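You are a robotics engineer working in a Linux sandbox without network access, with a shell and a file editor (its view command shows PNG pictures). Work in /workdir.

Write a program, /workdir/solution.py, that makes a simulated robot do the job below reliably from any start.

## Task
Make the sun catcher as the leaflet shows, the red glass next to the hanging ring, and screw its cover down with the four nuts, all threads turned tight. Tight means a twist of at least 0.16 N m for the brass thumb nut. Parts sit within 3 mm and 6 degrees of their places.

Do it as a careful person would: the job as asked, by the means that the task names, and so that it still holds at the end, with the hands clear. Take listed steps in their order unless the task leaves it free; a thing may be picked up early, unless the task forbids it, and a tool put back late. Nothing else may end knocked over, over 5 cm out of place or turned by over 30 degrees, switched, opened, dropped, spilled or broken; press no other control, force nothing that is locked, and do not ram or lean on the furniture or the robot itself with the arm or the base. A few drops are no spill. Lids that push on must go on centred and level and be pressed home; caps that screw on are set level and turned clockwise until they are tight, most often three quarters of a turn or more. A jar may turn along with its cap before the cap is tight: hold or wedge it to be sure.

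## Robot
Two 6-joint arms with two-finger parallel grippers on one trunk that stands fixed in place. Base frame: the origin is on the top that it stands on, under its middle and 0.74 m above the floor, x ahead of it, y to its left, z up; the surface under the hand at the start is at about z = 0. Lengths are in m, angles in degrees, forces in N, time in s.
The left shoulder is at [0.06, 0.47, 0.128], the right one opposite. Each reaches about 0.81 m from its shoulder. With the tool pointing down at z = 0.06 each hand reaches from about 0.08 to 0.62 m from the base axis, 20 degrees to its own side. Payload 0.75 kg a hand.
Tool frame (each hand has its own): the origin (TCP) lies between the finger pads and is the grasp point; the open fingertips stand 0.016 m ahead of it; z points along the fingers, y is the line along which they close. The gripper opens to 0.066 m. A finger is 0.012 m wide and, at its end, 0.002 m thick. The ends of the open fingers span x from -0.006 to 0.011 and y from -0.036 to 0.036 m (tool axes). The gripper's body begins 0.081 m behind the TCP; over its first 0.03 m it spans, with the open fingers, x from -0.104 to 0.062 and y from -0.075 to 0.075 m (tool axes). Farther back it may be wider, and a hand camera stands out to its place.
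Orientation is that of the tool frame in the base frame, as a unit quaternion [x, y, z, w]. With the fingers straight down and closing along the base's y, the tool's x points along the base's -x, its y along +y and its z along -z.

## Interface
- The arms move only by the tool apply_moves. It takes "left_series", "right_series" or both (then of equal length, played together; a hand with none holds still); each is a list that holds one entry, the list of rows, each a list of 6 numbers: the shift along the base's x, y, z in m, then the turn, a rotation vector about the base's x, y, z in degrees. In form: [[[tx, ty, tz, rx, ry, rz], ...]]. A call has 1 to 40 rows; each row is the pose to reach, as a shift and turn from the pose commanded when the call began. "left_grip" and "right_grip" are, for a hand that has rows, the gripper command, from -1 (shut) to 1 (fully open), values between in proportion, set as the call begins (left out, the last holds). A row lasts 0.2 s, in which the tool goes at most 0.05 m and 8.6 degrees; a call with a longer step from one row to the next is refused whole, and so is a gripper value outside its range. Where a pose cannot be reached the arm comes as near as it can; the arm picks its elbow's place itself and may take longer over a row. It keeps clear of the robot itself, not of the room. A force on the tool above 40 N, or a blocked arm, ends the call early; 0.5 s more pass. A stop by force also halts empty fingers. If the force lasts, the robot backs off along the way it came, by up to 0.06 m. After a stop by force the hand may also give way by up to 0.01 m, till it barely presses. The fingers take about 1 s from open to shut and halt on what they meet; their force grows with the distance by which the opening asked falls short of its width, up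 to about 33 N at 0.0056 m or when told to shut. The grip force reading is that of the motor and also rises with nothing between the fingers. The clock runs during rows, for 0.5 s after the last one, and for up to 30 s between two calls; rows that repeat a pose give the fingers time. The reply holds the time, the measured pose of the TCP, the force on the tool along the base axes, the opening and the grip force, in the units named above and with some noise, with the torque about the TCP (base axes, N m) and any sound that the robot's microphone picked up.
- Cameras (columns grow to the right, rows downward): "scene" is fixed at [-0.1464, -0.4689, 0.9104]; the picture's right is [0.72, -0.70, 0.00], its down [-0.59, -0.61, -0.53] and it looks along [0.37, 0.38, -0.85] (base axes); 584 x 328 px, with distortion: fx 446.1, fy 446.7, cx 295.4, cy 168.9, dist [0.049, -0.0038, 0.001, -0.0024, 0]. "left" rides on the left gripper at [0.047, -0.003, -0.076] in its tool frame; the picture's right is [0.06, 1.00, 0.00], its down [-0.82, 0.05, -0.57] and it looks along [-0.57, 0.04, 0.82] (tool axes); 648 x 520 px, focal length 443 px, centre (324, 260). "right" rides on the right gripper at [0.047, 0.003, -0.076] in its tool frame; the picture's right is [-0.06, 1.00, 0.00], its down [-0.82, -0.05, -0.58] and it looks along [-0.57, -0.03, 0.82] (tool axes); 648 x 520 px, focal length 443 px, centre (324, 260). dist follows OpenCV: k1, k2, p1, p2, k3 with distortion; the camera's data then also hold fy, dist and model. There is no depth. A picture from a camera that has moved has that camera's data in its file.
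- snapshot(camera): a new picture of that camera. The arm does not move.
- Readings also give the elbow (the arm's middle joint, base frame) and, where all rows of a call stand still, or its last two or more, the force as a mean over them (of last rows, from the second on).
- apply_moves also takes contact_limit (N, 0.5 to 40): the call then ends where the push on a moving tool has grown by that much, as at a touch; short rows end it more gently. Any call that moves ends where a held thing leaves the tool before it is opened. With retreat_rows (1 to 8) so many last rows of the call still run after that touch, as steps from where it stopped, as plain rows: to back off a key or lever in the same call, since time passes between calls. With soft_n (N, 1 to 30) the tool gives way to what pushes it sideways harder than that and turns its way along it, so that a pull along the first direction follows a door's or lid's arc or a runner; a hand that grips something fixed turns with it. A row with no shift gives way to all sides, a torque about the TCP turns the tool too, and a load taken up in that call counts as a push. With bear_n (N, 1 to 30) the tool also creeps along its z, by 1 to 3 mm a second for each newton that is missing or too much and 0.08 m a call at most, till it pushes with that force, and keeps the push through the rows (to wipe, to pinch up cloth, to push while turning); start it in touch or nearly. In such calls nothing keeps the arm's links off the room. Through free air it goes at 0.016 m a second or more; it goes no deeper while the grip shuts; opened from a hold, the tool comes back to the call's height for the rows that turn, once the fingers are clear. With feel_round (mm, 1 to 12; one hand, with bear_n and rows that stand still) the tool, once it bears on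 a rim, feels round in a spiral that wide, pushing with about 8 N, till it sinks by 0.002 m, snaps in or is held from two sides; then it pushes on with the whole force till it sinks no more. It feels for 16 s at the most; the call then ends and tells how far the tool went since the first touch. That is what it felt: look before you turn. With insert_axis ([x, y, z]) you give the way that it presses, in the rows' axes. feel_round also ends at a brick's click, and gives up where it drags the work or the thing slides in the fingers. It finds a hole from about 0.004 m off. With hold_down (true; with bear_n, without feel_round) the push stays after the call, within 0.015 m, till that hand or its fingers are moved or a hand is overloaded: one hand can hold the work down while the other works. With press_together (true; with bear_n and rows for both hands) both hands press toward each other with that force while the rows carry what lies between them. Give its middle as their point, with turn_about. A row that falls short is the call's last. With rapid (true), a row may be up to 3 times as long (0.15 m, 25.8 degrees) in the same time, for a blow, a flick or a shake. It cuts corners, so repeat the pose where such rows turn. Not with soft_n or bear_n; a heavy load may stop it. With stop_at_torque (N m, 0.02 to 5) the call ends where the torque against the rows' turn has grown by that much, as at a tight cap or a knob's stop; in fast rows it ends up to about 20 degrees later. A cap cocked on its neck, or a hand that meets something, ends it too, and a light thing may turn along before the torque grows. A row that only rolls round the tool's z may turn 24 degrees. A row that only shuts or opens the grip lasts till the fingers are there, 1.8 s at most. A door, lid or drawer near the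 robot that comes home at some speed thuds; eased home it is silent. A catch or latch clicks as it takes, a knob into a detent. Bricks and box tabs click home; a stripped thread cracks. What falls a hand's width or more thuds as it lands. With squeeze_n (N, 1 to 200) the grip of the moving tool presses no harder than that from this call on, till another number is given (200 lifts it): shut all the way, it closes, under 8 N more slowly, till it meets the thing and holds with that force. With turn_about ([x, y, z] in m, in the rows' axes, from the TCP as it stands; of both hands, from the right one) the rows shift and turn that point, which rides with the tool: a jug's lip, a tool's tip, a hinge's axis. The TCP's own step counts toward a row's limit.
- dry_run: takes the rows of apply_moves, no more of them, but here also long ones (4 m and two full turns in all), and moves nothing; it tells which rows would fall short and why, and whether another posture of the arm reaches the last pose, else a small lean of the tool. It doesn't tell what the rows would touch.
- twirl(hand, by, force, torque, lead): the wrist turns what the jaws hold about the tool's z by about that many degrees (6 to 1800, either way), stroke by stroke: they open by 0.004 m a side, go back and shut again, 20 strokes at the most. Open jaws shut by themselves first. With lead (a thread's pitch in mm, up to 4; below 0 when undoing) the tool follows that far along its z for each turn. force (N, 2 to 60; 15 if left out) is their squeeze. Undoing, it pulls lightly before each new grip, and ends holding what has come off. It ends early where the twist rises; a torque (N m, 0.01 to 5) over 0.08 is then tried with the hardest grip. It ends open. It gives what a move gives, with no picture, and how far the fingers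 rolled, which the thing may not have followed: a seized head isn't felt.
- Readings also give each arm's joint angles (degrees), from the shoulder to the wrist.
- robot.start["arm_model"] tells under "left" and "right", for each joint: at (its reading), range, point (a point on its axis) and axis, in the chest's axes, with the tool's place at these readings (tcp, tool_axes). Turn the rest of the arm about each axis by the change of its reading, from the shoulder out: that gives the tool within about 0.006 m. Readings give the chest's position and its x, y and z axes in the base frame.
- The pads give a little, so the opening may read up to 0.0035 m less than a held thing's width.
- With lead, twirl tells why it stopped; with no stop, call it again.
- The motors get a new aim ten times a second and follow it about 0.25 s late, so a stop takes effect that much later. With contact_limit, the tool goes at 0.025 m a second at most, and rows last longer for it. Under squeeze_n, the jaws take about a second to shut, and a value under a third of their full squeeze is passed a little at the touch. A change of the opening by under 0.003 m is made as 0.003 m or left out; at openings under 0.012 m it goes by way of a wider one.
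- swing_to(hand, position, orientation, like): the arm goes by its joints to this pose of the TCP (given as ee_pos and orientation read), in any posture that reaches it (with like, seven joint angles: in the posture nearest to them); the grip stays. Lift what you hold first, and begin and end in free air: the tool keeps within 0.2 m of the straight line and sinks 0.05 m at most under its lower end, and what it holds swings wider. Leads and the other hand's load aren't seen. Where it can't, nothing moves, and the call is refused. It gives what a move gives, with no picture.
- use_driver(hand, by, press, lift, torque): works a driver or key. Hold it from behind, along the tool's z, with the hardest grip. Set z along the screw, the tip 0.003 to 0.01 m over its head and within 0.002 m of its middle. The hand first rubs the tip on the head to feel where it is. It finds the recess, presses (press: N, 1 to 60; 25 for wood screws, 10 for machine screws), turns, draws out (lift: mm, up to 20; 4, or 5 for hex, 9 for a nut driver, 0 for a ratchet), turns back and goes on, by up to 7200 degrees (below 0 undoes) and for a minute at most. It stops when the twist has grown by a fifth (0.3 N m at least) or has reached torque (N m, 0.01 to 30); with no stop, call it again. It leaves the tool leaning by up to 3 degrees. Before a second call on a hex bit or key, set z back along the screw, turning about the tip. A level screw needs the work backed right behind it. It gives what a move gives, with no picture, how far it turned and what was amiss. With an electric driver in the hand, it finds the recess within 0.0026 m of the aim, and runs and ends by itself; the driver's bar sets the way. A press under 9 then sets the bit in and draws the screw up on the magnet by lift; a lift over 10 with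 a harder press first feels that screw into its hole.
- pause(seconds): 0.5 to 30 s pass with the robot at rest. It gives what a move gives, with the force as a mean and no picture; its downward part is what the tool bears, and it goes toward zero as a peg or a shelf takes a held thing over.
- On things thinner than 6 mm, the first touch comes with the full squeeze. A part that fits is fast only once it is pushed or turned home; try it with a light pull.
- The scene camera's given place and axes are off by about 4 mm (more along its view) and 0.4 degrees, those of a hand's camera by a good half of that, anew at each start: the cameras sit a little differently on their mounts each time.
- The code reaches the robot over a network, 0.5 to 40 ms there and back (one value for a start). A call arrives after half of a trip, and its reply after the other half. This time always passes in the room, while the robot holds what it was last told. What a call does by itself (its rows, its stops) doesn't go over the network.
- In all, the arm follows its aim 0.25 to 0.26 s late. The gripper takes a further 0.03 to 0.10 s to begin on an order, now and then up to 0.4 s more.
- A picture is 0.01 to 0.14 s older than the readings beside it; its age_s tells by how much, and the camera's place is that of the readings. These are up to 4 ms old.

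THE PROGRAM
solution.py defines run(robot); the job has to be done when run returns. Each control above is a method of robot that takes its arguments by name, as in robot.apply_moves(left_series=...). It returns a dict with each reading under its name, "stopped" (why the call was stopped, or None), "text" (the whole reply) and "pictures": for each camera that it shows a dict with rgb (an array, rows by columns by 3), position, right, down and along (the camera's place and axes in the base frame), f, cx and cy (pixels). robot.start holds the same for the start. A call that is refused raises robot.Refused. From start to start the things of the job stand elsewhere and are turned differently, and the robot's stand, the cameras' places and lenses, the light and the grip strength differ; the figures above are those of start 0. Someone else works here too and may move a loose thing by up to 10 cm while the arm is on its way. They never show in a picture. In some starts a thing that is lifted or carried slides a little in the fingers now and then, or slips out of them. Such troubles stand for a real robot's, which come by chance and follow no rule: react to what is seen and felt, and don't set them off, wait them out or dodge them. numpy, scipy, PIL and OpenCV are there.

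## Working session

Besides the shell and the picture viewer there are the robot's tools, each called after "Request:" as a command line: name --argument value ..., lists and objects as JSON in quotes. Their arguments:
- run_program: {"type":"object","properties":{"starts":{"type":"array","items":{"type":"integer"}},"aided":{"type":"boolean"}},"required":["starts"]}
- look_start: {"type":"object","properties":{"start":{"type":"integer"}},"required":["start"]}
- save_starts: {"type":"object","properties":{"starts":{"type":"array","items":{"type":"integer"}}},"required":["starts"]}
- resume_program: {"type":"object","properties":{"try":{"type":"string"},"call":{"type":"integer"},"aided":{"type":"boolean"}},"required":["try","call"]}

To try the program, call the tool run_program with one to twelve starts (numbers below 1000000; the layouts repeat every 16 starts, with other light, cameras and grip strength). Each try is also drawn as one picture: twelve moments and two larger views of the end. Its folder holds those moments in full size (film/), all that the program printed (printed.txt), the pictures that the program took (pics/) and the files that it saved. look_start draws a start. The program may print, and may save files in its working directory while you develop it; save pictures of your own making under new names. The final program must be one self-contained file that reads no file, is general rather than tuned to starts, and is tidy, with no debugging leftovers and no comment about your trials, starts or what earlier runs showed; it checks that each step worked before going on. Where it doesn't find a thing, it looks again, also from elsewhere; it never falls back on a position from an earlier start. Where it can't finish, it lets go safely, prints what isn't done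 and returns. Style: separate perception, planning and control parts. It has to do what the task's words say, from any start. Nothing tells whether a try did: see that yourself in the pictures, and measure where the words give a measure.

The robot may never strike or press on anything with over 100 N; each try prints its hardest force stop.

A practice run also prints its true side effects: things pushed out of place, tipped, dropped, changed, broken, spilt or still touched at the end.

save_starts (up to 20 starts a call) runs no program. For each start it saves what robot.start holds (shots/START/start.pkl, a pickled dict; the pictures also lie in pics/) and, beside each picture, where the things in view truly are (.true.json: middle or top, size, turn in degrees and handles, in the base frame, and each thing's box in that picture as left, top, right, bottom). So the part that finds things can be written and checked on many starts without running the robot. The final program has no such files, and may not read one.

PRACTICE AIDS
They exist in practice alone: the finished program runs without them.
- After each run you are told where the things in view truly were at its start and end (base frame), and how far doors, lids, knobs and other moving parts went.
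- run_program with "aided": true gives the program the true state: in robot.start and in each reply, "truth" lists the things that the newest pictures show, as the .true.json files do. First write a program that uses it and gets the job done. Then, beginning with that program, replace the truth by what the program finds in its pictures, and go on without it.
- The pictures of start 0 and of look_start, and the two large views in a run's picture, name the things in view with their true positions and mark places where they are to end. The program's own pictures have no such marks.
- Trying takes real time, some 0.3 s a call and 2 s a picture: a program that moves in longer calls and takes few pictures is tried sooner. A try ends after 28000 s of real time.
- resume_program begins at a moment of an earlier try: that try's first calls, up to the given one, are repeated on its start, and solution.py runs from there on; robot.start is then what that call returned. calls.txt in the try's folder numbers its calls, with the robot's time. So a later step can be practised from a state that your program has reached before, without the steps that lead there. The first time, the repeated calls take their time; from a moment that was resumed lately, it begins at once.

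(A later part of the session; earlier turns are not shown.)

```bash
cd /workdir && sed -n 330,620p src/60_job.py
```

```text
    def enter(self, arm, watcher, place, rim):
        """Lower the load past the rim or the studs' tops, which it meets this high above its place."""
        for _ in range(3):
            self.line_up(arm, watcher, place, rim + 3 * MM)
            self.hover(arm, place, rim - 5 * MM, step=0.004, free=False)
            if self.offset(arm, place)[2] > rim - 2.5 * MM:
                arm.press(bear_n=6, feel_round=4, insert_axis=[0, 0, -1])
            if self.offset(arm, place)[2] < rim - 2.5 * MM:
                return
            arm.rise(22 * MM)
        raise Trouble("it does not go in")

    def confirm(self, slot, arm=None):
        """Whether the slot's part is seen in its place, if need be from other sides. arm is one that is there."""
        views, noes = [], 0
        while noes < 3 and len(views) < 5:
            position = self.bench.position(slot)
            if views or arm is None:
                arm = arm or self.planner.arm_for(position)
                views.append(self.look_at(arm, position, NEAR if slot == COVER_SLOT else CLOSE, views))
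            else:
                views.append(arm.look())
            if self.bench.track(views[-1]):
                verdict = self.bench.sits(views[-1], slot)
                if verdict:
                    return True
                noes += verdict is not None
            elif len(views) == 2:
                self.find_frame(self.bench.frame[:3, 3])
        self.bench.done.remove(slot)
        self.last_seen = self.bench.position(slot)
        self.bench.add_lead(Lead(slot.kind, self.last_seen, 0.0))
        return False

    def fetch(self, slot):
        """Bring a part to above the slot, by way of the table if it needs righting, another grip or the other hand."""
        for _ in range(6):
            arm, lying = self.seek(slot)
            self.take(arm, slot, lying)
            place = self.bring(arm, slot, arm)
            if place is not None:
                return arm, place
            self.set_down(arm, self.bench.position(slot))
        raise Trouble("neither hand reaches its place")

    def seat_glass(self, slot):
        arm, place = self.fetch(slot)
        self.enter(arm, arm, place, FRAME_TOP - POCKET_FLOOR)
        arm.sink(self.offset(arm, place)[2])
        arm.let_go()
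        return arm

    def watch_frame(self, watcher):
        """Point a camera at the frame from beside it."""
        for _ in range(2):
            if self.bench.track(self.look_at(watcher, self.bench.frame[:3, 3], ASIDE)):
                return
            self.find_frame(self.bench.frame[:3, 3])
        raise Trouble("the frame does not stay in sight")

    def lay_cover(self, slot):
        """The cover hides the frame from the hand that holds it, so the other hand watches."""
        arm, lying = self.seek(slot)
        watcher = next(other for other in self.arms if other is not arm)
        self.watch_frame(watcher)
        self.take(arm, slot, lying)
        place = self.bring(arm, slot, watcher)
        if place is None:
            raise Trouble("the hand does not reach the frame with it")
        self.enter(arm, watcher, place, STUD_TOP - POCKET_FLOOR - GLASS_HEIGHT)
        arm.sink(self.offset(arm, place)[2] - 3 * MM)
        arm.let_go(12 * MM)
        return arm

    def start_nut(self, slot):
        """Slide a nut down its stud and give it the first turn."""
        arm, place = self.fetch(slot)
        self.enter(arm, arm, place, NUT_HEIGHT)
        arm.sink(self.offset(arm, place)[2] - THREAD_LENGTH + 1 * MM)
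        start = arm.wrist
        arm.roll(self.planner.spare_roll(arm), 8 * DEG, 1.5 * MM, stop_at_torque=SNUG)
        self.gaps[slot] = THREAD_LENGTH - (arm.wrist - start) / TURN * THREAD_PITCH
        arm.let_go(NUT_SPARE, 35 * MM)
        return arm

    def put(self, slot):
        """Put the slot's part in, unless it is there already; True if it is then seen in its place."""
        arm = None
        if slot not in self.bench.done:
            arm = {"cover": self.lay_cover, "brass": self.start_nut}.get(slot.kind, self.seat_glass)(slot)
            self.bench.done.append(slot)
        return self.confirm(slot, arm)

    def check_glass(self):
        """Look all the glass over once more before it is covered."""
        arm = self.planner.arm_for(self.bench.frame[:3, 3])
        doubtful, views = list(GLASS_SLOTS), []
        while doubtful and len(views) < 2:
            views.append(self.look_at(arm, self.bench.frame[:3, 3], NEAR, views))
            if self.bench.track(views[-1]):
                doubtful = [slot for slot in doubtful if not self.bench.sits(views[-1], slot)]
        for slot in doubtful:
            self.persist(self.put, slot)
        return True

    # ---- turning the nuts

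    def go_to_nut(self, slot, span):
        """Bring a hand above the nut; return the arm and the wrist angles between which it can turn there."""
        seat = self.bench.position(slot)
        arm = min(self.arms, key=lambda arm: flat_distance(arm.tool[:3, 3], seat))
        there = flat_distance(arm.tool[:3, 3], seat) < 0.015
        if not there:
            arm = self.planner.arm_for(seat)
            self.give_way_to(arm)
        (low, high), route = self.planner.sweep(arm, seat, span)
        if not (there and low - 10 * DEG < arm.wrist < high + 10 * DEG):
            arm.follow(route, opening=2 * NUT_RADIUS + NUT_SPARE)
        return arm, low, high

    def sight_nut(self, arm, slot):
        view = arm.look()
        self.bench.track(view)
        nut = self.bench.nut_on_stud(view, slot)
        if nut is None:
            self.find_frame(self.bench.frame[:3, 3])
            self.persist(self.put, slot)
            raise Trouble("the nut was not where it was expected")
        return nut

    def grip_nut(self, arm, slot, pad):
        """Come down round the nut and grip it, with it at pad along the tool's x; return its gap as seen."""
        nut = self.sight_nut(arm, slot)
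        seat = self.bench.position(slot)
        target = self.planner.astride(np.r_[nut[:2], seat[2]], arm.tool) @ pose((-pad, 0, 0))
        if flat_distance(arm.tool[:3, 3], target[:3, 3]) > 6 * MM:
            arm.settle(shifted(target, 0.02 * UP), np.array([2.0, 2.0, 3.0]) * MM, step=0.01)
        arm.settle(target, np.array([0.8, 0.8, 1.3]) * MM, tries=3, step=0.006)
        arm.grip(0.0)
        if abs(arm.opening - 2 * NUT_RADIUS) > 4 * MM:
            arm.grip(2 * NUT_RADIUS + NUT_SPARE)
            raise Trouble("the fingers did not close on the nut")
        return nut[2] - seat[2]

    def stroke(self, arm, slot, start, by):
        """Turn the nut from this wrist angle on; return its gap as seen before, and whether it came to bear."""
        arm.wind(start)
        gap = self.grip_nut(arm, slot, 1 * MM)
        start = arm.wrist
        bears = arm.roll(by, 10 * DEG, by / TURN * THREAD_PITCH, stop_at_torque=SNUG)
        self.gaps[slot] -= (arm.wrist - start) / TURN * THREAD_PITCH
        arm.let_go(NUT_SPARE, 28 * MM)
        return gap, bears

    def run_down(self, slot):
        """Spin the nut down to just above the cover, which one nut alone would lever up."""
        arm, low, high = self.go_to_nut(slot, TURN)
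        lags, stops = [0.0], 0
        for _ in range(int(10 * TURN / (high - low))):
            expected = self.gaps[slot]
            rest = (expected - LOOSE_GAP) / THREAD_PITCH * TURN
            if rest < 45 * DEG:
                return True
            gap, bears = self.stroke(arm, slot, low, min(rest, high - low))
            stops = stops + 1 if bears else 0
            if stops > 1 and gap < 1.5 * MM:
                return True
            lags.append(gap - expected)
            if min(lags[-2:]) > 2 * MM:
                self.gaps[slot] += min(lags[-2:])
                lags.append(0.0)
        raise Trouble("the nut does not go down its thread")

    def tighten(self, slot):
        """Turn the nut with the hardest grip until the twist shows that it is tight."""
        self.tight.pop(slot, None)
        arm, low, high = self.go_to_nut(slot, 195 * DEG)
        twists = []
        while len(twists) < 50:
            arm.wind(low)
            arm.feel_friction()
            self.grip_nut(arm, slot, PAD_MIDDLE)
            for twist in arm.twists(high):
                twists.append(twist)
                if shows_tight(twists):
                    self.tight[slot] = np.argmax(np.greater(twists, TIGHT)) * arm.TWIST_STEP
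                    break
            arm.let_go(NUT_SPARE, 28 * MM)
            if slot in self.tight:
                return True
        raise Trouble(f"the twist stays under {max(twists):.2f} N m")

    def tighten_all(self):
        """Go over the nuts crosswise, and again until none has been eased by tightening the others."""
        for rounds in range(1, 6):
            for slot in NUT_SLOTS:
                self.persist(self.tighten, slot)
            if rounds >= 3 and max(self.tight.values()) < 50 * DEG:
                break

    # ---- keeping at it

    def recover(self):
        """After trouble: bring the fingers clear, put down what they hold and look for what they lost."""
        for arm in self.arms:
            lost = arm.load is not None and not arm.holds
            if lost:
                self.last_seen = (arm.tool @ arm.load.held)[:3, 3] * [1, 1, 0]
                self.bench.add_lead(Lead(arm.load.part.kind, self.last_seen + 0.012 * UP, 0.7))
                arm.load = None
            if arm.load is None and arm.squeeze > 10:
                arm.grip(arm.opening + 8 * MM)
            if self.planner.raised(arm.tool, arm.load)[2, 3] > arm.tool[2, 3] + 0.01:
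                arm.rise(0.045)
            if lost:
                self.look_at(arm, self.last_seen, NEAR + WIDE)
        for arm in self.arms:
            if arm.load:
                self.set_down(arm, self.bench.frame[:3, 3])

    def persist(self, step, *slot):
        """Try a step until it reports success."""
        name = step.__name__.replace("_", " ") + "".join(f" {each}" for each in slot)
        self.last_seen, self.failed_grips = None, []
        for _ in range(self.TRIES):
            try:
                if any(arm.load for arm in self.arms):
                    self.recover()
                if step(*slot):
                    return
                print(f"{name}: it is not seen in its place")
            except Trouble as trouble:
                print(f"{name}: {trouble}")
                with contextlib.suppress(Trouble):
                    self.recover()
        raise GivingUp(name)

    def carry_out(self):
        self.persist(self.get_ready)
        for slot in GLASS_SLOTS:
            self.persist(self.put, slot)
        self.persist(self.check_glass)
        self.persist(self.put, COVER_SLOT)
        for slot in NUT_SLOTS:
            self.persist(self.put, slot)
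            self.persist(self.run_down, slot)
        self.tighten_all()

    def stand_clear(self):
        """Leave nothing in the fingers, and both hands away from the work."""
        with contextlib.suppress(Trouble):
            self.recover()
        for arm in self.arms:
            with contextlib.suppress(Trouble):
                if arm.load:
                    arm.press(rows=30, bear_n=2, insert_axis=[0, 0, -1])
                    arm.let_go()
                self.park(arm)

    def report(self):
        missing = [f"{slot} is not in place" for slot in [*GLASS_SLOTS, COVER_SLOT, *NUT_SLOTS] if slot not in self.bench.done]
        loose = [f"{slot} is not tight" for slot in NUT_SLOTS if slot in self.bench.done and slot not in self.tight]
        print("Not done: " + "; ".join(missing + loose) if missing or loose else "The sun catcher is assembled and its nuts are tight.")


def run(robot):
    job = Job(robot)
    try:
        job.carry_out()
    except GivingUp as step:
        print(f"Giving up at this step: {step}")
    finally:
        job.stand_clear()
        job.report()
```

```bash
cd /workdir && ls runs | tail -30; cat dev/tight.py; cat dev/creep.py; cat dev/x_trace.py; cat dev/calls.py
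```

```text
021_start18
021_start6
021_start7
021_start8
021_start9
022_start1
023_start0
023_start1
023_start12
023_start13
023_start14
023_start2
023_start5
023_start8
024_start1
024_start12
024_start14
024_start2
025_start10
025_start12
025_start15
025_start16
025_start17
025_start18
025_start19
025_start20
025_start21
025_start29
025_start7
025_start8
import sys,pickle,numpy as np,re
W=lambda x,p=360:(x+p/2)%p-p/2
def state(o,side):
    T=o.get('truth') or [];p=np.array(o[side+'_ee_pos'])
    N=[t for t in T if 'nut' in t['name']];C=[t for t in T if 'cover' in t['name']]
    if not N or not C: return None
    return min(N,key=lambda t:np.linalg.norm(np.array(t['centre'])[:2]-p[:2])),C[0]
for name in sys.argv[1:]:
    st,log=pickle.load(open(f'/workdir/runs/{name}/log.pkl','rb'))
    marks=[(int(l.split()[0]),l.split()[3][-1]) for l in open(f'/workdir/runs/{name}/trace.txt') if re.match(r' *\d+ +[\d.]+ +tighten brass',l)]
    if not marks: continue
    print('==',name);line='';fr={'left':[],'right':[]};Y={};prev=None;held=False;last=None
    for e in log:
        if e['kind']!='call' or e['n']<=marks[0][0] or e['name']!='apply_moves': continue
        k=e['args'];o=e['reply'];side='left' if 'left_series' in k else 'right'
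        rows=np.array(k[side+'_series'][0]);g=k.get(side+'_grip');s=state(o,side);m=[x for x in marks if x[0]<e['n']][-1]
        if g==-1:
            if m!=last: line+='\n%d n%s%s g%.0f'%(e['n'],m[1],side[0],o[side+'_grip_force'])
            rel=W(s[0]['yaw']-s[1]['yaw']) if s else None
            line+=' |%s'%('%+.0f|'%-W(rel-Y[m[1]]) if s and m[1] in Y else '')
            last=m;prev=s;held=True
        elif g is not None: held=False
        elif 11<abs(rows[-1,5])<13 and len(rows)==3:
            t=o[side+'_ft_torque'][2]
            if not held: fr[side].append(t);continue
            d=''
            if s and prev:
                a=-W(s[0]['yaw']-prev[0]['yaw']-s[1]['yaw']+prev[1]['yaw']);c=-W(s[1]['yaw']-prev[1]['yaw'])
                Y[m[1]]=W(s[0]['yaw']-s[1]['yaw'])
                d=("'" if a>=7 else '`' if a>=3 else '')+('c%.0f'%c if abs(c)>=3 else '')
            line+=' %.0f%s%s'%(100*(t-np.mean(fr[side])),d,'!' if o[side+'_grip_width']<.015 else '');prev=s
    print(line[1:])
import sys,pickle,numpy as np,re
W=lambda x,p=360:(x+p/2)%p-p/2
for name in sys.argv[1:]:
    st,log=pickle.load(open(f'/workdir/runs/{name}/log.pkl','rb'));last={};back={i:0 for i in range(4)};g=0;t0=None;rel=None;free=0
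    marks=[int(l.split()[0]) for l in open(f'/workdir/runs/{name}/trace.txt') if re.match(r' *\d+ +[\d.]+ +(tighten|make_snug) brass',l)]
    if not marks: continue
    for e in log:
        if e['kind']!='call' or e['n']<marks[0] or e['name']=='dry_run': continue
        o=e['reply'];T=o.get('truth') or [];C=[t for t in T if 'cover' in t['name']];F=[t for t in T if 'frame' in t['name']]
        if not C: continue
        c=C[0];k=e['args'];side='left' if 'left_series' in k or k.get('hand')=='left' or k.get('camera')=='left' else 'right'
        if side+'_ee_pos' in o: p=np.array(o[side+'_ee_pos']);g=max(g,o[side+'_grip_force'])
        if F: rel=W(c['yaw']-F[0]['yaw'],90)
        for t in T:
            if 'nut' in t['name'] and t['centre'][2]>.028:
                d=np.array(t['centre'])-c['centre'];i=int((np.degrees(np.arctan2(d[1],d[0]))-c['yaw'])%360//90);y=W(t['yaw']-c['yaw'])
                touched=np.linalg.norm(p[:2]-t['centre'][:2])<.03
                if i in last and not touched and not last[i][1]: back[i]+=-W(y-last[i][0])
                last[i]=(y,touched)
    print(name,'grip %.0f'%g,'creep',[round(b) for b in back.values()],'cover-frame yaw',rel,'visits',len(marks))
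# ---- tracing of the job
U=np.array([1e3]*3+[1/DEG]*3)
_T=open('trace.txt','w');_depth=[0]
def _calls(): return [e for e in LOG if e['kind']=='call']
def tr(*a):
    c=next((e for e in reversed(LOG) if e['kind']=='call' and 'clock' in e['reply']),None)
    print('%4d %6.1f %s'%((c['n'],c['reply']['clock'],'  '*_depth[0]) if c else (0,0,'')),*a,file=_T,flush=True)
def fmt(x):
    if isinstance(x,Arm): return x.side[0].upper()
    if isinstance(x,Slot): return '%s%d'%(x.kind,x.number)
    if isinstance(x,View): return '#'+getattr(x,'file','?').split('_')[0]
    if isinstance(x,Fit): return 'fit(%s s%.2f v%.2f n%d)'%(fmt(x.place),x.support,x.in_sight,x.count)
    if isinstance(x,np.ndarray):
        if x.shape==(4,4): return '[%.0f %.0f %.0f y%.0f t%.0f]'%(*(x[:3,3]*1e3),yaw_of(x)/DEG,tilt_of(x)/DEG)
        if x.shape==(3,): return '(%.0f %.0f %.0f)'%tuple(x*1e3)
        if x.shape==(6,): return '<%.1f %.1f %.1f|%.1f %.1f %.1f>'%tuple(x*U)
        return ''
    if isinstance(x,tuple) or isinstance(x,list) and x and isinstance(x[0],View): return ' '.join(fmt(y) for y in x)
    if isinstance(x,float): return '%.3f'%x
    if isinstance(x,(str,bool,np.bool_,int)) or x is None: return str(x)
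    return ''
def wrap_in(owner,name,nest=False,post=None,args=slice(None)):
    get=(lambda:owner[name]) if isinstance(owner,dict) else (lambda:getattr(owner,name))
    try: f=get()
    except (KeyError,AttributeError): return
    def g(*a,**k):
        head=name+' '+' '.join(s for s in map(fmt,a[args]) if s)
        if nest: tr(head);_depth[0]+=1
        t=_tm.process_time()
        try: r=f(*a,**k)
        except Trouble as e:
            _depth[0]-=nest;tr('!!',name,e);raise
        _depth[0]-=nest;t=_tm.process_time()-t
        x=post(r,*a,**k) if post else fmt(r)
        if not nest or x not in('None',''): tr(('=' if nest else head+' ->'),x,'cpu%.1f'%t if t>1.5 and not nest else '')
        return r
    g.__name__=name
    if isinstance(owner,dict): owner[name]=g
    else: setattr(owner,name,g)
for n in('get_ready','find_frame','calibrate','seek','examine','take','set_down','bring','confirm','seat_glass','recover','lay_cover','examine_cover','watch_frame','enter','start_nut','run_down','make_snug','tighten','check_glass','inspect'): wrap_in(Job,n,True)
wrap_in(Job,'offset',args=slice(1,2))
wrap_in(globals(),'attitude_of_nut',args=slice(0,0))
wrap_in(Planner,'resting_attitude',args=slice(0,0))
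_st=shows_tight
def shows_tight(t):
    r=_st(t)
    if r or len(t)%13==0: tr('twists',' '.join('%.2f'%x for x in t),r,_truth())
    return r
[wrap_in(globals(),n,args=slice(0,1),post=lambda r,*a:'%.2f'%r) for n in('hole_evidence','rail_evidence')]
wrap_in(Bench,'sits')
wrap_in(Job,'grip_nut',args=slice(0,0),post=lambda r,j,a,s,*_:'h %.1f exp %.1f frame %s'%(r*1e3,j.gaps[s]*1e3,fmt(j.bench.frame)))
def _truth():
    T=next((e['truth'] for e in reversed(LOG) if e['kind']=='view'),None) or []
    return ' '.join('%s %s y%.0f t%s'%(t['name'][-3:],(np.array(t['centre'])*1e3).round().astype(int),t['yaw'],t['tilt']) for t in T if 'nut' in t['name'] and t['centre'][2]>.025 or 'cover' in t['name'])
_roll0=Arm.roll
wrap_in(Arm,'roll',args=slice(0,0),post=lambda r,a,by,*_,**k:'%.0f %s q6 %.0f tw %.2f gf %.0f %s %s'%(by/DEG,r,a.wrist/DEG,a.twist,a.reply[a.side+'_grip_force'],' | '.join(extra(a.reply))[-150:],_truth() if k or a.opening<.03 else ''))
_roll1=Arm.roll
Arm.roll=lambda s,by,*a,**k:(_roll0 if by==s.TWIST_STEP else _roll1)(s,by,*a,**k)
for n in('find_solid','find_plate'): wrap_in(globals(),n,args=slice(1,2))
wrap_in(globals(),'link');wrap_in(globals(),'locate_leaflet',args=slice(0,0))
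wrap_in(globals(),'refit',args=slice(1,2),post=lambda r,sh,v,g,*a,**k:'%s s%.2f v%.2f'%(fmt(np.r_[(inverse(g)@r.place)[:3,3],rotation_vector(inverse(g)@r.place)]),r.support,r.in_sight))
wrap_in(Calibration,'fit',post=lambda r,*a:fmt(r))
wrap_in(Arm,'press',post=lambda r,a,*_,**k:'%s F%s'%(' | '.join(extra(a.reply))[-260:].replace('the right tool went since the first touch','').replace('the left tool went since the first touch',''),a.force.round(0)))
wrap_in(Arm,'grip',post=lambda r,a,*_,**k:'%.1f'%(a.opening*1e3))
wrap_in(Arm,'settle',post=lambda r,a,t,*_,**k:'%s %s'%(r,(apply(inverse(t),a.tool[:3,3])*1e3).round(1)),args=slice(0,1))
def _grasp(r,pl,arm,part,lying,places,failed):
    g=r[0].tool;z=g[:3,2];T=lying@g
    return 'w %.0f pitch %.0f '%(r[0].width*1e3,np.arccos(-T[2,2])/DEG*np.sign(T[2,0]))+'lean %.0f room %.0f stretch %.0f stops %d'%(np.arccos(-z[2])/DEG,pl.room(T)*1e3,pl.stretch(arm,T[:3,3])*1e3,len(r[1]))
wrap_in(Planner,'grasp',post=_grasp,args=slice(1,2))
_track=Bench.track
def _track2(self,view,*a):
    f=self.frame;r=_track(self,view,*a);d=difference(self.frame,f)
    if not r or np.abs(d*U).max()>1.5: tr('track',fmt(view),r,fmt(d))
    return r
Bench.track=_track2
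_can=Arm.can_follow
def _can2(self,p):
    r=_can(self,p)
    if not r: tr('dry run refused',LOG[-1]['reply']['text'][:110].replace('\n',' '))
    return r
Arm.can_follow=_can2
_persist=Job.persist
def _persist2(self,step,*slot):
    _persist(self,step,*slot)
    n=_calls()[-1]['n'];r=self.robot
    plain=lambda o,skip=():{k:v for k,v in vars(o).items() if k not in skip}
    B=plain(self.bench,('table_shade','leads','done'))
    _pk.dump(dict(arms=[dict(plain(a,('robot','kin','model','slack','reply')),values=a.model.values,slack_=plain(a.slack)) for a in self.arms],bench=B,
        shade=[self.bench.table_shade[a.model] for a in self.arms],leads=[plain(l) for l in self.bench.leads],done=[(x.kind,x.number) for x in self.bench.done],gaps={k.number:v for k,v in self.gaps.items()}),open('state_%d.pkl'%n,'wb'))
    tr('DONE',*map(fmt,slot),'state',n,fmt(self.bench.frame))
Job.persist=_persist2

def restore(robot,run_dir,n):
    robot.start=_pk.load(open('/workdir/runs/%s/log.pkl'%run_dir,'rb'))[0];S=_pk.load(open('/workdir/runs/%s/state_%d.pkl'%(run_dir,n),'rb'))
    job=Job(robot);robot.n=n;job.ready=True
    for a,d,sh in zip(job.arms,S['arms'],S['shade']):
        a.model.values=d.pop('values');a.model.fitted=True;vars(a.slack).update(d.pop('slack_'));vars(a).update(d);job.bench.table_shade[a.model]=sh
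    vars(job.bench).update(S['bench']);job.bench.leads=[Lead(**l) for l in S['leads']];job.bench.done=[Slot(*x) for x in S['done']]
    job.gaps={Slot('brass',k):v for k,v in S.get('gaps',{}).items()}
    return job
_refit=refit
def refit(shape,views,guess,spread,starts,occluders=()):
    r=_refit(shape,views,guess,spread,starts,occluders);note('fit',files=[v.file for v in views],guess=guess,place=r.place,shape=[k for k,p in PARTS.items() if p.shape is shape]);return r
import sys;sys.path.insert(0,'/workdir/dev')
from data import *
r=Run(sys.argv[1]);a,b=int(sys.argv[2]),int(sys.argv[3])
for e in r.log:
    if e['kind']!='call' or not a<=e['n']<=b: continue
    k=e['args'];o=e['reply']
    side='left' if 'left_series' in k or k.get('hand')=='left' or k.get('camera')=='left' else 'right'
    rows=k.get(side+'_series',[[]])[0]
    opts={x:y for x,y in k.items() if 'series' not in x and x not in('hand','camera','like','position','orientation')}
    last=np.array(rows[-1])*[1e3,1e3,1e3,1,1,1] if rows else ''
    if e['name']=='dry_run': continue
    print(e['n'],e['name'][:5],side[0],len(rows),last,opts,'t%.1f'%o.get('clock',0),'p',(np.array(o.get(side+'_ee_pos',[0]*3))*1e3).round(1),'q',np.array(o.get(side+'_joint angles',[0]*7))[[0,1,3,4,5,6]],'F',o.get(side+'_wrist_force'),'T',o.get(side+'_ft_torque'),'w',o.get(side+'_grip_width'),o.get('stopped') or '')
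```

```bash
cd /workdir && python dev/tight.py runs/025_start7 runs/025_start29 runs/025_start18 runs/025_start10 runs/025_start12 2>&1 | cut -c1-220
```

```text
Traceback (most recent call last):
  File "/workdir/dev/tight.py", line 9, in <module>
    st,log=pickle.load(open(f'/workdir/runs/{name}/log.pkl','rb'))
                       ~~~~^^^^^^^^^^^^^^^^^^^^^^^^^^^^^^^^^^^^^^
FileNotFoundError: [Errno 2] No such file or directory: '/workdir/runs/runs/025_start7/log.pkl'
```

```bash
cd /workdir && python dev/tight.py 025_start7 025_start29 025_start18 025_start10 025_start12 025_start20 2>&1 | cut -c1-220; python dev/creep.py 025_start7 025_start29 025_start18 025_start12 025_start20 025_start8 025_start16 025_start17 025_start19 025_start21 025_start15
```

```text
== 025_start7
859 n0r g20 | -4' 1' -5' -6' 1' -2' 4' -5' 2' 4' 1` 8` 15' 12` |+1| 17 24` 7 11 18 -4
900 n2l g20 | 18' 16` 12 12` 6' 18'
918 n1l g20 | 1' -2' 1' 1' 0' 6' 3' 5' 5' -1' 3` 5' 16' 21' |-0| 8 23' 10 7
957 n3r g20 | 4' 8' 20' 20' 6 12 12 4
975 n0r g20 |-4| 1 17 9 14 14 -1 26
995 n2l g20 |-8| 8' 19` 13 16 17 11 23
1013 n1l g20 |-0| 10 14 15 7 25 8 23 -8! 3! 1!
1037 n3r g20 |-6| 8 4' 10' 4` 1` 3 5` 5` 4 11` 21` 6 10 -1 |-2| 15 13 -0 19
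1075 n0r g20 |-24| 9` 4` 2 10 12` -1 11 9` 12 6 12` -2 2 12` |-1| 19 9 6 17 8 17
1116 n2l g20 |-20| 5 22 9 15 20 14 22
1133 n1l g20 |-46| 6' 5' 6` 11` 9` 17` 3` 14 18` 4 14
1158 n3r g20 |-39| 9` 9` 4 12` 6` 0 12 15` 10 7 22 7 18 -16c3!
1195 n3r g20 |-0| 18 15 3 15 13 3 23
1213 n0r g20 |-42| 10` 4' 5' 6' -3` 7` 8` 4` 18 -18! -3! 0! 0! -1!
1253 n0r g20 |-1| 3` 12` 18 -1 22 10 9 17
1273 n2l g20 |-22| 13 3' 4' 9' 6` 8` 14 20` 22` 20 8 -14! -1!
1332 n1l g20 |-40| -0` 8` 12` 9` -0 15` 11 7 13 10 12 17 13 15 |-0| 6 17 10
1372 n3r g20 |-35| 5 13 8 2 23 8 6 18 10 12
1393 n0r g20 |-21| 15 9 4 24 13 8 21 6 20
1414 n2l g20 |-21| 15' 12 14 20' 14 7 25 14 13
1434 n1l g20 |-1| 8 24 13 12 19 11 20
1454 n3r g20 |-2| 10 10 21 15 5 19 8 16
== 025_start29
806 n0r g33 | 4' 2' -1' 1' -1' 0' 6' 6' 6' 6' 9' 10' 11` 12' |-0| 24' 2 22` 20' 21 14
850 n2l g33 | 14' 15' 18' 12` 16 24' 21` 7
868 n1l g33 | 1' 4' 5' 5' 5' 6' 7' 8' 11' 11' 14' 2' 6' 12' |-1| 11' 20' 14` 5 25 22` 9
912 n3r g33 | 12' 12' 15' 10' 12` 18 26` 20 10 27` 20
933 n0r g33 |-38| 1 29` 19' 5' 21` 5` 27`
953 n2l g33 |-37| 4' 6' 6` 1' 7' 24' 14` -1 14 5 -9! -3! -3! -0!
994 n2l g33 |-1| 10` 17' 18' 23' 18` 5 31
1013 n1l g33 |-56| 12' 8` 16` 18' 15' 10' 12` 8
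1034 n3r g33 |-42| 12' 16' 13' 14` 13 26` 24` 16 26 26 12
1055 n0r g33 |-67| 13' 9' 14` 6` 17` 17` 17` 14 15` 17`
1077 n2l g33 |-51| 8' 9' 15' 15' 14` 9 19` 25` 12 22 21` 4
1100 n1l g33 |-26| 13` 17 15` 17` 10 20` 17`
1117 n3l g34 |-47| 2' 9' 10` 15` 20' 21` 6` 22 23` 11
1140 n0r g33 |-14| 24 19` 13 33`
1156 n2l g33 |-28| 13` 12' 9` 11 20 19` 8` 17 24` 7
1176 n1l g33 |-5| 20 22 4 28 22 14
1195 n3r g33 |-28| 11' 20' 10` 8 31`
== 025_start18
838 n0l g21 | -1' 4' 0' 4' -3' 2' -1' 4' 4' 6' 4' 10' 2' 12' |+1| 4` 14` 12' 17' 24' 9 14 18 5
884 n2l g21 | 9' 16' 17' 5 19 19' 18` 4
902 n1l g21 | 19 8 13 7 2 26
921 n3r g21 | 1' 5' 1' 3' 6' -0' 6' 9' 18' 22' 17` 10 23 4
947 n0l g21 |-0| 14 10 27 10 16 17 3 23
967 n2l g21 |-1| 11 22' 20' 11 15 20 12
984 n1l g21 |-0| 23 16 18 24 4 21
1003 n3r g21 |-0| 20` 12` 6 20 18 8
1021 n0l g21 |-0| 19 9 23 17 8 23
1038 n2l g21 |-0| 19 6 17 14 -1 17
1055 n1l g21 |-0| 14 12 6 14 6 14 17 12 19 4 15 16
1080 n3r g21 |+1| 8 23 14 14 17 9 21
1099 n0l g22 |-0| 16 6 15 18 1 19
1116 n2l g21 |-0| 18 18 6 24 13 16
1134 n1l g21 |-0| 18 14 6 16 12 16
1152 n3r g21 |+1| 5 18 14 1 22 6 16
== 025_start10
880 n0r g33 | 12' 16' 25' 22' 28' 36'
898 n2l g33 | 34 20
910 n1l g34 | 1' 3' 7' 0' 1' -2' 1' 5' 2' 7' 7' -1' 0' 1' |-0| 2' 4' 4' 8' 14' 12` 20` 34'
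955 n3r g32 | 17' 26' 30' 18 18 29
972 n0r g33 |-0| 18' 19' 28' 37'
989 n2l g34 |-0| 23 29c10 30c12
1058 n1r g33 |-2|
== 025_start12
823 n0l g33 | -4' -4' -6' 1' 1' 4' -1' 4' 1' 10' 8' 8' 10' 18' |-0| 18` 21` 27' 35'
863 n2r g33 | 13' 11' 17' 26' 27' 34'
883 n1l g33 | 0' 6' 6' 3' 11' 22' 33'
902 n3r g33 | 4' 2' 5' 8' 4' 10' 6' 6' -0' 2' 4' 10' 16' 25' |-0| 27` 29`c4 34'
942 n0l g32 |-0| 18 35
954 n2l g33 |-0| 18' 23' 28' 39'
970 n1l g33 |+1| 33` 19
984 n3r g33 |-0| 30` 35'
998 n0l g33 |-0| 15 33 32
1012 n2l g33 |-1| 13 36` 31`
1025 n1l g33 |-1| 33 27
1039 n3r g33 |-1| 11 34 36`
== 025_start20
841 n0l g33 | 6' 2' 6' 6' 5' 6' 2' 9' 10' 11' 15' 18' 18' 20' |-0| 6 20` 29'
881 n2r g33 | 15' 14' 13' 13' 19' 6 23` 32'
902 n1l g33 | 8' 8' 7' 8' 12' 10' 15' 29' 36'
925 n3r g33 | 5' 5' 1' -2' 0' -2' 2' 4' 1' 5' 3' 11' 9` 16' |-0| 8 23` 29' 33'
967 n0l g32 |-0| 24 8 14 22 7 31
987 n2r g33 |-1| 15' 17' 24' 28c10 13 10 28
1025 n1l g33 |+1| 16 -0 28 10 8 18 3 26
1046 n3r g33 |-0| 30` 8 24
1063 n0l g33 |-1| 6 29 18 8 23 9 33
1083 n2r g33 |-0| 9 25 17 11 26 17 18
1102 n1l g34 |-0| 26 11 10 21 1 27
1120 n3r g33 |+1| 34 37`
025_start7 grip 21 creep [-92, -86, -74, -82] cover-frame yaw 0.0 visits 23
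025_start29 grip 34 creep [-91, -84, -86, -123] cover-frame yaw 0.0 visits 17
025_start18 grip 22 creep [2, 0, 0, 1] cover-frame yaw 1.0 visits 16
025_start12 grip 34 creep [-1, 1, 0, -1] cover-frame yaw 0.0 visits 12
025_start20 grip 34 creep [-2, -2, 1, -2] cover-frame yaw 0.0 visits 13
025_start8 grip 34 creep [0, 0, 0, 1] cover-frame yaw 0.0 visits 12
025_start16 grip 34 creep [0, 0, -1, 0] cover-frame yaw 0.0 visits 12
025_start17 grip 34 creep [1, 1, 0, -1] cover-frame yaw 0.0 visits 12
025_start19 grip 34 creep [-2, 0, -1, -2] cover-frame yaw 0.0 visits 13
025_start21 grip 25 creep [-1, 1, 1, 0] cover-frame yaw 0.0 visits 12
025_start15 grip 26 creep [1, 1, 0, -2] cover-frame yaw 0.0 visits 12
```

```bash
cd /workdir && cat dev/nuts.py; python dev/nuts.py 025_start29 860 1000 | cut -c1-200
```

```text
import sys;sys.path.insert(0,'/workdir/dev')
import pickle,numpy as np
name=sys.argv[1];a,b=int(sys.argv[2]),int(sys.argv[3])
st,log=pickle.load(open(f'/workdir/runs/{name}/log.pkl','rb'))
W=lambda x:(x+180)%360-180
def state(o,side):
    T=o.get('truth') or [];p=np.array(o[side+'_ee_pos'])
    N=[t for t in T if 'nut' in t['name']];C=[t for t in T if 'cover' in t['name']]
    if not N or not C: return None
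    n=min(N,key=lambda t:np.linalg.norm(np.array(t['centre'])[:2]-p[:2]))
    return n,C[0]
line='';prev=None
for e in log:
    if e['kind']!='call' or not a<=e['n']<=b or e['name']!='apply_moves': continue
    k=e['args'];o=e['reply'];side='left' if 'left_series' in k else 'right'
    rows=np.array(k[side+'_series'][0]);g=k.get(side+'_grip')
    s=state(o,side)
    if g==-1:
        print(line);n,c=s or ({},{})
        line='%d %s %s gf%.0f w%.1f z%.0f fr%.2f|'%(e['n'],side[0],(np.array(n.get('centre',[0,0,0]))*1e3).round().astype(int),o[side+'_grip_force'],o[side+'_grip_width']*1e3,o[side+'_ee_pos'][2]*1e3,np.mean(fr[-3:]) if 'fr' in dir() else 0);prev=s
    elif abs(rows[-1,5])>8 and np.abs(rows[-1,:2]).max()<1e-4:
        if o[side+'_grip_width']<.03:
            d=''
            if s and prev: d='(%.0f%s)'%(-W(s[0]['yaw']-prev[0]['yaw']-s[1]['yaw']+prev[1]['yaw']),' c%.0f'%-W(s[1]['yaw']-prev[1]['yaw']) if s[1]['yaw']!=prev[1]['yaw'] else '')
            line+=' %s%.2f%s%s'%('[%.0f]'%-rows[-1,5] if abs(rows[-1,5])>13 else '',o[side+'_ft_torque'][2],d,' STOP' if o['stopped'] else '');prev=s
        else: fr=(fr if 'fr' in dir() else [])+[o[side+'_ft_torque'][2]]
print(line)

868 l [343  89  34] gf33 w21.8 z48 fr0.10| 0.13(12) 0.16(12) 0.17(12) 0.17(12) 0.17(12) 0.18(12) 0.19(11 c1) 0.20(12) 0.23(12) 0.23(12) 0.26(12) 0.14(10 c1) 0.18(12) 0.24(9)
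892 l [346  86  33] gf33 w21.3 z48 fr0.04| 0.23(8) 0.32(9) 0.26(6) 0.17(1) 0.37(1) 0.34(3) 0.21(-0)
912 r [217 -19  34] gf33 w21.6 z44 fr0.07| 0.20(11) 0.19(12) 0.22(9 c1) 0.18(9) 0.19(3) 0.26(2) 0.34(5) 0.28(1 c1) 0.18(1) 0.35(3 c2) 0.27(2)
933 r [330 -36  33] gf33 w21.8 z42 fr0.08| 0.09(1) 0.37(5) 0.27(8) 0.13(9) 0.29(6 c1) 0.13(3 c-1) 0.35(4)
953 l [235 100  34] gf33 w21.8 z50 fr0.11| 0.16(10 c1) 0.18(7) 0.18(6) 0.13(10) 0.19(9 c1) 0.36(9) 0.26(4 c1) 0.11(1 c1) 0.26(-0 c1) 0.17(2 c-1) 0.03(-4 c2) STOP 0.09(-1) 0.09(-2) 0.12(-2) [-190]-0.15
994 l [258 100  34] gf33 w21.8 z50 fr0.05| 0.23(3) 0.30(8) 0.31(10) 0.36(10) 0.31(3) 0.18(-0)
```

```bash
cd /workdir && ls runs/025_start29 | head -50; cat runs/025_start29/printed.txt; python - <<'E'
import pickle
st,log=pickle.load(open('runs/025_start29/log.pkl','rb'))
for e in log[::-1]:
    if e['kind']=='view':
        for t in e['truth']: print(t)
        break
E
```

```text
calls.txt
film
film.png
log.pkl
pics
printed.txt
solution.py
state_1003.pkl
state_1023.pkl
state_1047.pkl
state_1067.pkl
state_1091.pkl
state_1109.pkl
state_111.pkl
state_1129.pkl
state_1146.pkl
state_1168.pkl
state_1184.pkl
state_1202.pkl
state_141.pkl
state_167.pkl
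state_198.pkl
state_226.pkl
state_276.pkl
state_329.pkl
state_368.pkl
state_396.pkl
state_402.pkl
state_448.pkl
state_475.pkl
state_536.pkl
state_567.pkl
state_620.pkl
state_670.pkl
state_720.pkl
state_747.pkl
state_796.pkl
state_84.pkl
state_840.pkl
state_860.pkl
state_901.pkl
state_925.pkl
state_942.pkl
state_986.pkl
trace.txt
tighten the nut on stud 3: the nut was not where it was expected
The sun catcher is assembled and its nuts are tight.
{'name': 'round pocket frame', 'centre': [0.298, 0.015, 0.02], 'size': [0.19, 0.211, 0.04], 'yaw': 155.0, 'tilt': 0, 'foot_top_z': [0.0, 0.04]}
{'name': 'amber glass sun', 'centre': [0.303, 0.025, 0.012], 'size': [0.042, 0.042, 0.018], 'yaw': -92.0, 'tilt': 0, 'foot_top_z': [0.003, 0.021]}
{'name': 'orange glass wedge', 'centre': [0.25, 0.026, 0.012], 'size': [0.035, 0.044, 0.018], 'yaw': 178.0, 'tilt': 0, 'foot_top_z': [0.003, 0.021]}
{'name': 'red glass wedge', 'centre': [0.264, -0.011, 0.012], 'size': [0.035, 0.044, 0.018], 'yaw': -137.0, 'tilt': 0, 'foot_top_z': [0.003, 0.021]}
{'name': 'red glass wedge', 'centre': [0.301, -0.027, 0.012], 'size': [0.035, 0.044, 0.018], 'yaw': -92.0, 'tilt': 0, 'foot_top_z': [0.003, 0.021]}
{'name': 'orange glass wedge', 'centre': [0.338, -0.013, 0.012], 'size': [0.035, 0.044, 0.018], 'yaw': -47.0, 'tilt': 0, 'foot_top_z': [0.003, 0.021]}
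{'name': 'green glass wedge', 'centre': [0.267, 0.063, 0.012], 'size': [0.035, 0.044, 0.018], 'yaw': 131.0, 'tilt': 0, 'foot_top_z': [0.003, 0.021]}
{'name': 'blue glass wedge', 'centre': [0.341, 0.059, 0.012], 'size': [0.035, 0.044, 0.018], 'yaw': 43.0, 'tilt': 0, 'foot_top_z': [0.003, 0.021]}
{'name': 'blue glass wedge', 'centre': [0.304, 0.077, 0.012], 'size': [0.035, 0.044, 0.018], 'yaw': 88.0, 'tilt': 0, 'foot_top_z': [0.003, 0.021]}
{'name': 'green glass wedge', 'centre': [0.354, 0.022, 0.012], 'size': [0.035, 0.044, 0.018], 'yaw': -2.0, 'tilt': 0, 'foot_top_z': [0.003, 0.021]}
{'name': 'fretted cover', 'centre': [0.303, 0.025, 0.024], 'size': [0.19, 0.19, 0.006], 'yaw': -115.0, 'tilt': 0, 'foot_top_z': [0.021, 0.027]}
{'name': 'brass thumb nut', 'centre': [0.38, 0.053, 0.033], 'size': [0.023, 0.023, 0.013], 'yaw': -15.0, 'tilt': 0, 'foot_top_z': [0.027, 0.04]}
{'name': 'brass thumb nut', 'centre': [0.274, 0.103, 0.034], 'size': [0.023, 0.023, 0.013], 'yaw': -14.0, 'tilt': 0, 'foot_top_z': [0.027, 0.04]}
{'name': 'brass thumb nut', 'centre': [0.224, -0.004, 0.034], 'size': [0.023, 0.023, 0.013], 'yaw': 29.0, 'tilt': 0, 'foot_top_z': [0.027, 0.04]}
{'name': 'fretwork board', 'centre': [0.34, 0.251, 0.01], 'size': [0.21, 0.26, 0.02], 'yaw': -88.0, 'tilt': 0, 'foot_top_z': [0.0, 0.02]}
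{'name': 'slab glass board', 'centre': [0.335, -0.25, 0.004], 'size': [0.21, 0.25, 0.008], 'yaw': -90.0, 'tilt': 0, 'foot_top_z': [0.0, 0.008]}
```

```bash
cd /workdir && cat > dev/series.py <<'E'
import sys,pickle,numpy as np,re
W=lambda x,p=360:(x+p/2)%p-p/2
name=sys.argv[1];a,b=int(sys.argv[2]),int(sys.argv[3])
st,log=pickle.load(open(f'/workdir/runs/{name}/log.pkl','rb'))
for e in log:
    if e['kind']!='call' or not a<=e['n']<=b or e['name']=='dry_run': continue
    o=e['reply'];T=o.get('truth') or [];C=[t for t in T if 'cover' in t['name']];F=[t for t in T if 'frame' in t['name']]
    k=e['args'];side='left' if 'left_series' in k or k.get('hand')=='left' or k.get('camera')=='left' else 'right'
    if not C or side+'_ee_pos' not in o: continue
    c=C[0];p=np.array(o[side+'_ee_pos']);Y=['   .  ']*4
    for t in T:
        if 'nut' in t['name'] and t['centre'][2]>.028:
            d=np.array(t['centre'])-c['centre'];i=int((np.degrees(np.arctan2(d[1],d[0]))-c['yaw'])%360//90);y=W(t['yaw']-c['yaw'])
            Y[i]='%4.0f%s%d'%(-y,'*' if np.linalg.norm(p[:2]-t['centre'][:2])<.03 else ' ',round(t['centre'][2]*1e3)%10)
    rows=k.get(side+'_series',[[]])[0]
    print(e['n'],side[0],'t%.0f'%o['clock'],'|'.join(Y),'c',np.round(np.array(c['centre'])*1e3).astype(int),int(c['yaw']),c['tilt'],'r%.0f'%(-rows[-1][5]) if rows else '','w%.0f'%(o[side+'_grip_width']*1e3),'F',np.round(o[side+'_wrist_force']).astype(int),'T%.2f'%o[side+'_ft_torque'][2])
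E
python dev/series.py 025_start29 1003 1075
```

```text
1003 l t1473  -97 3|-152 3|-111*3|-167 4 c [297  27  24] -108 0 r-0 w41 F [ 0 -1 -5] T0.10
1005 l t1474  -97 3|-152 3|-111*3|-167 4 c [297  27  24] -108 0  w41 F [-2  3 -1] T0.04
1006 l t1479  -97 3|-152*3|-111 3|-167 4 c [297  27  24] -108 0 r-117 w41 F [-8  9  0] T-0.10
1007 l t1480  -97 3|-152*3|-111 3|-167 4 c [297  27  24] -108 0 r12 w41 F [-7 10 -1] T0.15
1008 l t1481  -97 3|-152*3|-111 3|-167 4 c [297  27  24] -108 0 r12 w41 F [-6  8  0] T0.07
1010 l t1483  -97 3|-152*3|   .  |-167 4 c [297  27  24] -108 0 r0 w41 F [-2  1  3] T0.10
1011 l t1484  -97 3|-152*3|   .  |-167 4 c [297  27  24] -108 0 r0 w41 F [-3  4 -2] T-0.12
1012 l t1484  -97 3|-152*3|   .  |-167 4 c [297  27  24] -108 0 r-0 w41 F [  6 -10  -2] T0.10
1013 l t1486  -97 3|-152*3|   .  |-167 4 c [297  27  24] -108 0 r-0 w22 F [  7 -10   0] T0.11
1014 l t1487  -97 3|-141*3|   .  |-167 4 c [297  27  24] -108 0 r12 w22 F [ 1 -4  0] T0.25
1015 l t1488  -97 3|-136*3|   .  |-167 4 c [298  27  24] -108 0 r12 w22 F [  7 -12   0] T0.21
1016 l t1489  -97 3|-133*3|   .  |-167 4 c [298  28  24] -108 0 r12 w21 F [  6 -10   0] T0.29
1017 l t1490  -97 3|-123*3|   .  |-166 4 c [298  28  24] -108 0 r12 w21 F [-2  1  0] T0.31
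1018 l t1492  -98 3|-115*3|   .  |-168 4 c [299  28  24] -109 0 r12 w22 F [  6 -11   1] T0.27
1019 l t1493  -99 3|-107*3|   .  |-170 4 c [299  28  24] -109 0 r12 w22 F [  5 -10   0] T0.22
1020 l t1494 -102 3|-103*3|   .  |-173 4 c [300  28  24] -110 0 r12 w22 F [  6 -10   0] T0.25
1021 l t1495 -104 3|-101*3|   .  |-174 4 c [300  28  24] -110 0 r12 w22 F [ 3 -5  0] T0.21
1022 l t1497 -107 3|-103*3|   .  |-176 4 c [300  28  24] -110 0 r-0 w41 F [ 1 -1  0] T0.01
1023 l t1498 -107 3|-103*3|   .  |-176 4 c [300  28  24] -110 0 r-0 w41 F [ 1 -4 -5] T0.08
1025 l t1499 -107 3|-103*3|   .  |-176 4 c [300  28  24] -110 0  w41 F [ 5 -6  0] T0.02
1026 l t1504 -107 3|-103 3|   .  |-176 4 c [300  28  24] -110 0 r-106 w41 F [ 6 -5  2] T-0.11
1028 r t1508 -107 3|-103 3|   .  |-176*4 c [300  28  24] -110 0 r-64 w42 F [ -2 -10   0] T-0.07
1029 r t1509 -107 3|-103 3|   .  |-176*4 c [300  28  24] -110 0 r12 w42 F [ 0 -3  1] T0.05
1030 r t1510 -107 3|-103 3|   .  |-176*4 c [300  28  24] -110 0 r12 w42 F [ 0 -3  0] T0.09
1032 r t1512    .  |-103 3|-125 4|-176*4 c [300  28  24] -110 0 r-0 w42 F [0 0 2] T-0.13
1033 r t1512    .  |-103 3|-125 4|-176*4 c [300  28  24] -110 0 r-0 w42 F [ 4  8 -4] T-0.02
1034 r t1514    .  |-104 3|-127 4|-176*4 c [300  28  24] -110 0 r-0 w22 F [ 5 10 -1] T-0.01
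1035 r t1515    .  |-106 3|-130 4|-164*4 c [300  28  24] -110 0 r12 w22 F [3 9 0] T0.19
1036 r t1516    .  |-108 3|-133 4|-152*4 c [299  28  24] -110 0 r12 w22 F [2 7 0] T0.23
1037 r t1517    .  |-109 3|-135 4|-143*4 c [299  28  24] -110 0 r12 w22 F [5 9 0] T0.21
1038 r t1518    .  |-110 3|-138 4|-138*4 c [299  28  24] -110 0 r12 w22 F [ 1 -1  0] T0.22
1039 r t1519    .  |-110 3|-140 4|-136*4 c [299  28  24] -110 0 r12 w22 F [ 3  5 -1] T0.21
1040 r t1521    .  |-110 3|-139 4|-132*4 c [299  28  24] -110 0 r12 w22 F [2 4 0] T0.33
1041 r t1522    .  |-111 3|-140 4|-128*4 c [298  28  24] -111 0 r12 w22 F [1 3 0] T0.31
1042 r t1523    .  |-110 3|-140 4|-127*4 c [298  28  24] -111 0 r12 w22 F [2 5 0] T0.23
1043 r t1524    .  |-110 3|-140 4|-125*4 c [298  28  24] -111 0 r12 w21 F [-3 -6 -1] T0.33
1044 r t1525    .  |-111 3|-140 4|-123*4 c [299  29  24] -112 0 r12 w22 F [2 2 1] T0.33
1045 r t1526    .  |-110 3|-140 4|-122*4 c [298  29  24] -112 0 r12 w22 F [1 5 0] T0.20
1046 r t1528    .  |-110 3|-140 4|-122*4 c [298  29  24] -112 0 r-0 w42 F [ 1  2 -2] T0.09
1047 r t1529    .  |-110 3|-140 4|-122*4 c [298  29  24] -112 0 r-0 w42 F [ 0  1 -5] T0.01
1049 r t1530    .  |-110 3|-140 4|-122*4 c [298  29  24] -112 0  w42 F [1 3 0] T-0.07
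1050 r t1536    .  |-110 3|-140 4|-122 4 c [298  29  24] -112 0 r-141 w42 F [ -7 -10   0] T-0.07
1051 r t1537    .  |-110 3|-140 4|-122 4 c [298  29  24] -112 0 r12 w42 F [-4 -8  1] T0.14
1052 r t1538    .  |-110 3|-140 4|-122 4 c [298  29  24] -112 0 r12 w42 F [-4 -3  0] T0.10
1054 r t1540 -134*3|-110 3|   .  |-122 4 c [298  29  24] -112 0 r-1 w42 F [1 0 4] T0.11
1055 r t1541 -134*3|-110 3|   .  |-122 4 c [298  29  24] -112 0 r-0 w22 F [1 0 4] T0.09
1056 r t1542 -123*3|-110 3|   .  |-122 4 c [298  29  24] -112 0 r12 w22 F [-4 -8  1] T0.21
1057 r t1543 -112*3|-110 3|   .  |-123 4 c [298  29  24] -112 0 r12 w22 F [2 0 3] T0.17
1058 r t1544 -107*3|-111 3|   .  |-123 4 c [298  29  24] -112 0 r12 w22 F [5 6 7] T0.22
1059 r t1546 -104*3|-111 3|   .  |-124 4 c [298  29  24] -112 0 r12 w22 F [3 2 4] T0.14
1060 r t1547 -101*3|-111 3|   .  |-125 4 c [298  29  24] -112 0 r12 w21 F [3 0 5] T0.25
1061 r t1548  -96*3|-111 3|   .  |-126 4 c [298  29  24] -112 0 r12 w22 F [ 1 -2  4] T0.25
1062 r t1549  -92*3|-112 3|   .  |-128 4 c [298  29  24] -112 0 r12 w22 F [ 1 -1  5] T0.25
1063 r t1550  -90*3|-113 3|   .  |-129 4 c [298  29  24] -112 0 r12 w21 F [3 2 4] T0.22
1064 r t1552  -86*3|-114 3|   .  |-130 4 c [298  29  24] -112 0 r12 w22 F [ 1 -1  6] T0.23
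1065 r t1553  -82*3|-115 3|   .  |-131 4 c [298  29  24] -112 0 r12 w22 F [ 0 -3  5] T0.25
1066 r t1554  -82*3|-115 3|   .  |-132 4 c [298  29  24] -112 0 r-0 w42 F [-1 -2  2] T0.09
1067 r t1555  -82*3|-115 3|   .  |-132 4 c [298  29  24] -112 0 r-0 w42 F [ 0  1 -6] T0.05
1069 r t1556  -82*3|-115 3|   .  |-132 4 c [298  29  24] -112 0  w42 F [4 8 1] T-0.05
1070 r t1560  -82 3|-115 3|   .  |-132 4 c [298  29  24] -112 0 r-94 w42 F [6 4 1] T-0.09
1072 l t1564  -82 3|-115 3|   .  |-132 4 c [298  29  24] -112 0 r-6 w41 F [-3  9  1] T-0.18
1073 l t1565  -82 3|-115 3|   .  |-132 4 c [298  29  24] -112 0 r12 w41 F [-4  8 -1] T0.11
1074 l t1566  -82 3|-115 3|   .  |-132 4 c [298  29  24] -112 0 r12 w41 F [-4  5  0] T0.12
```

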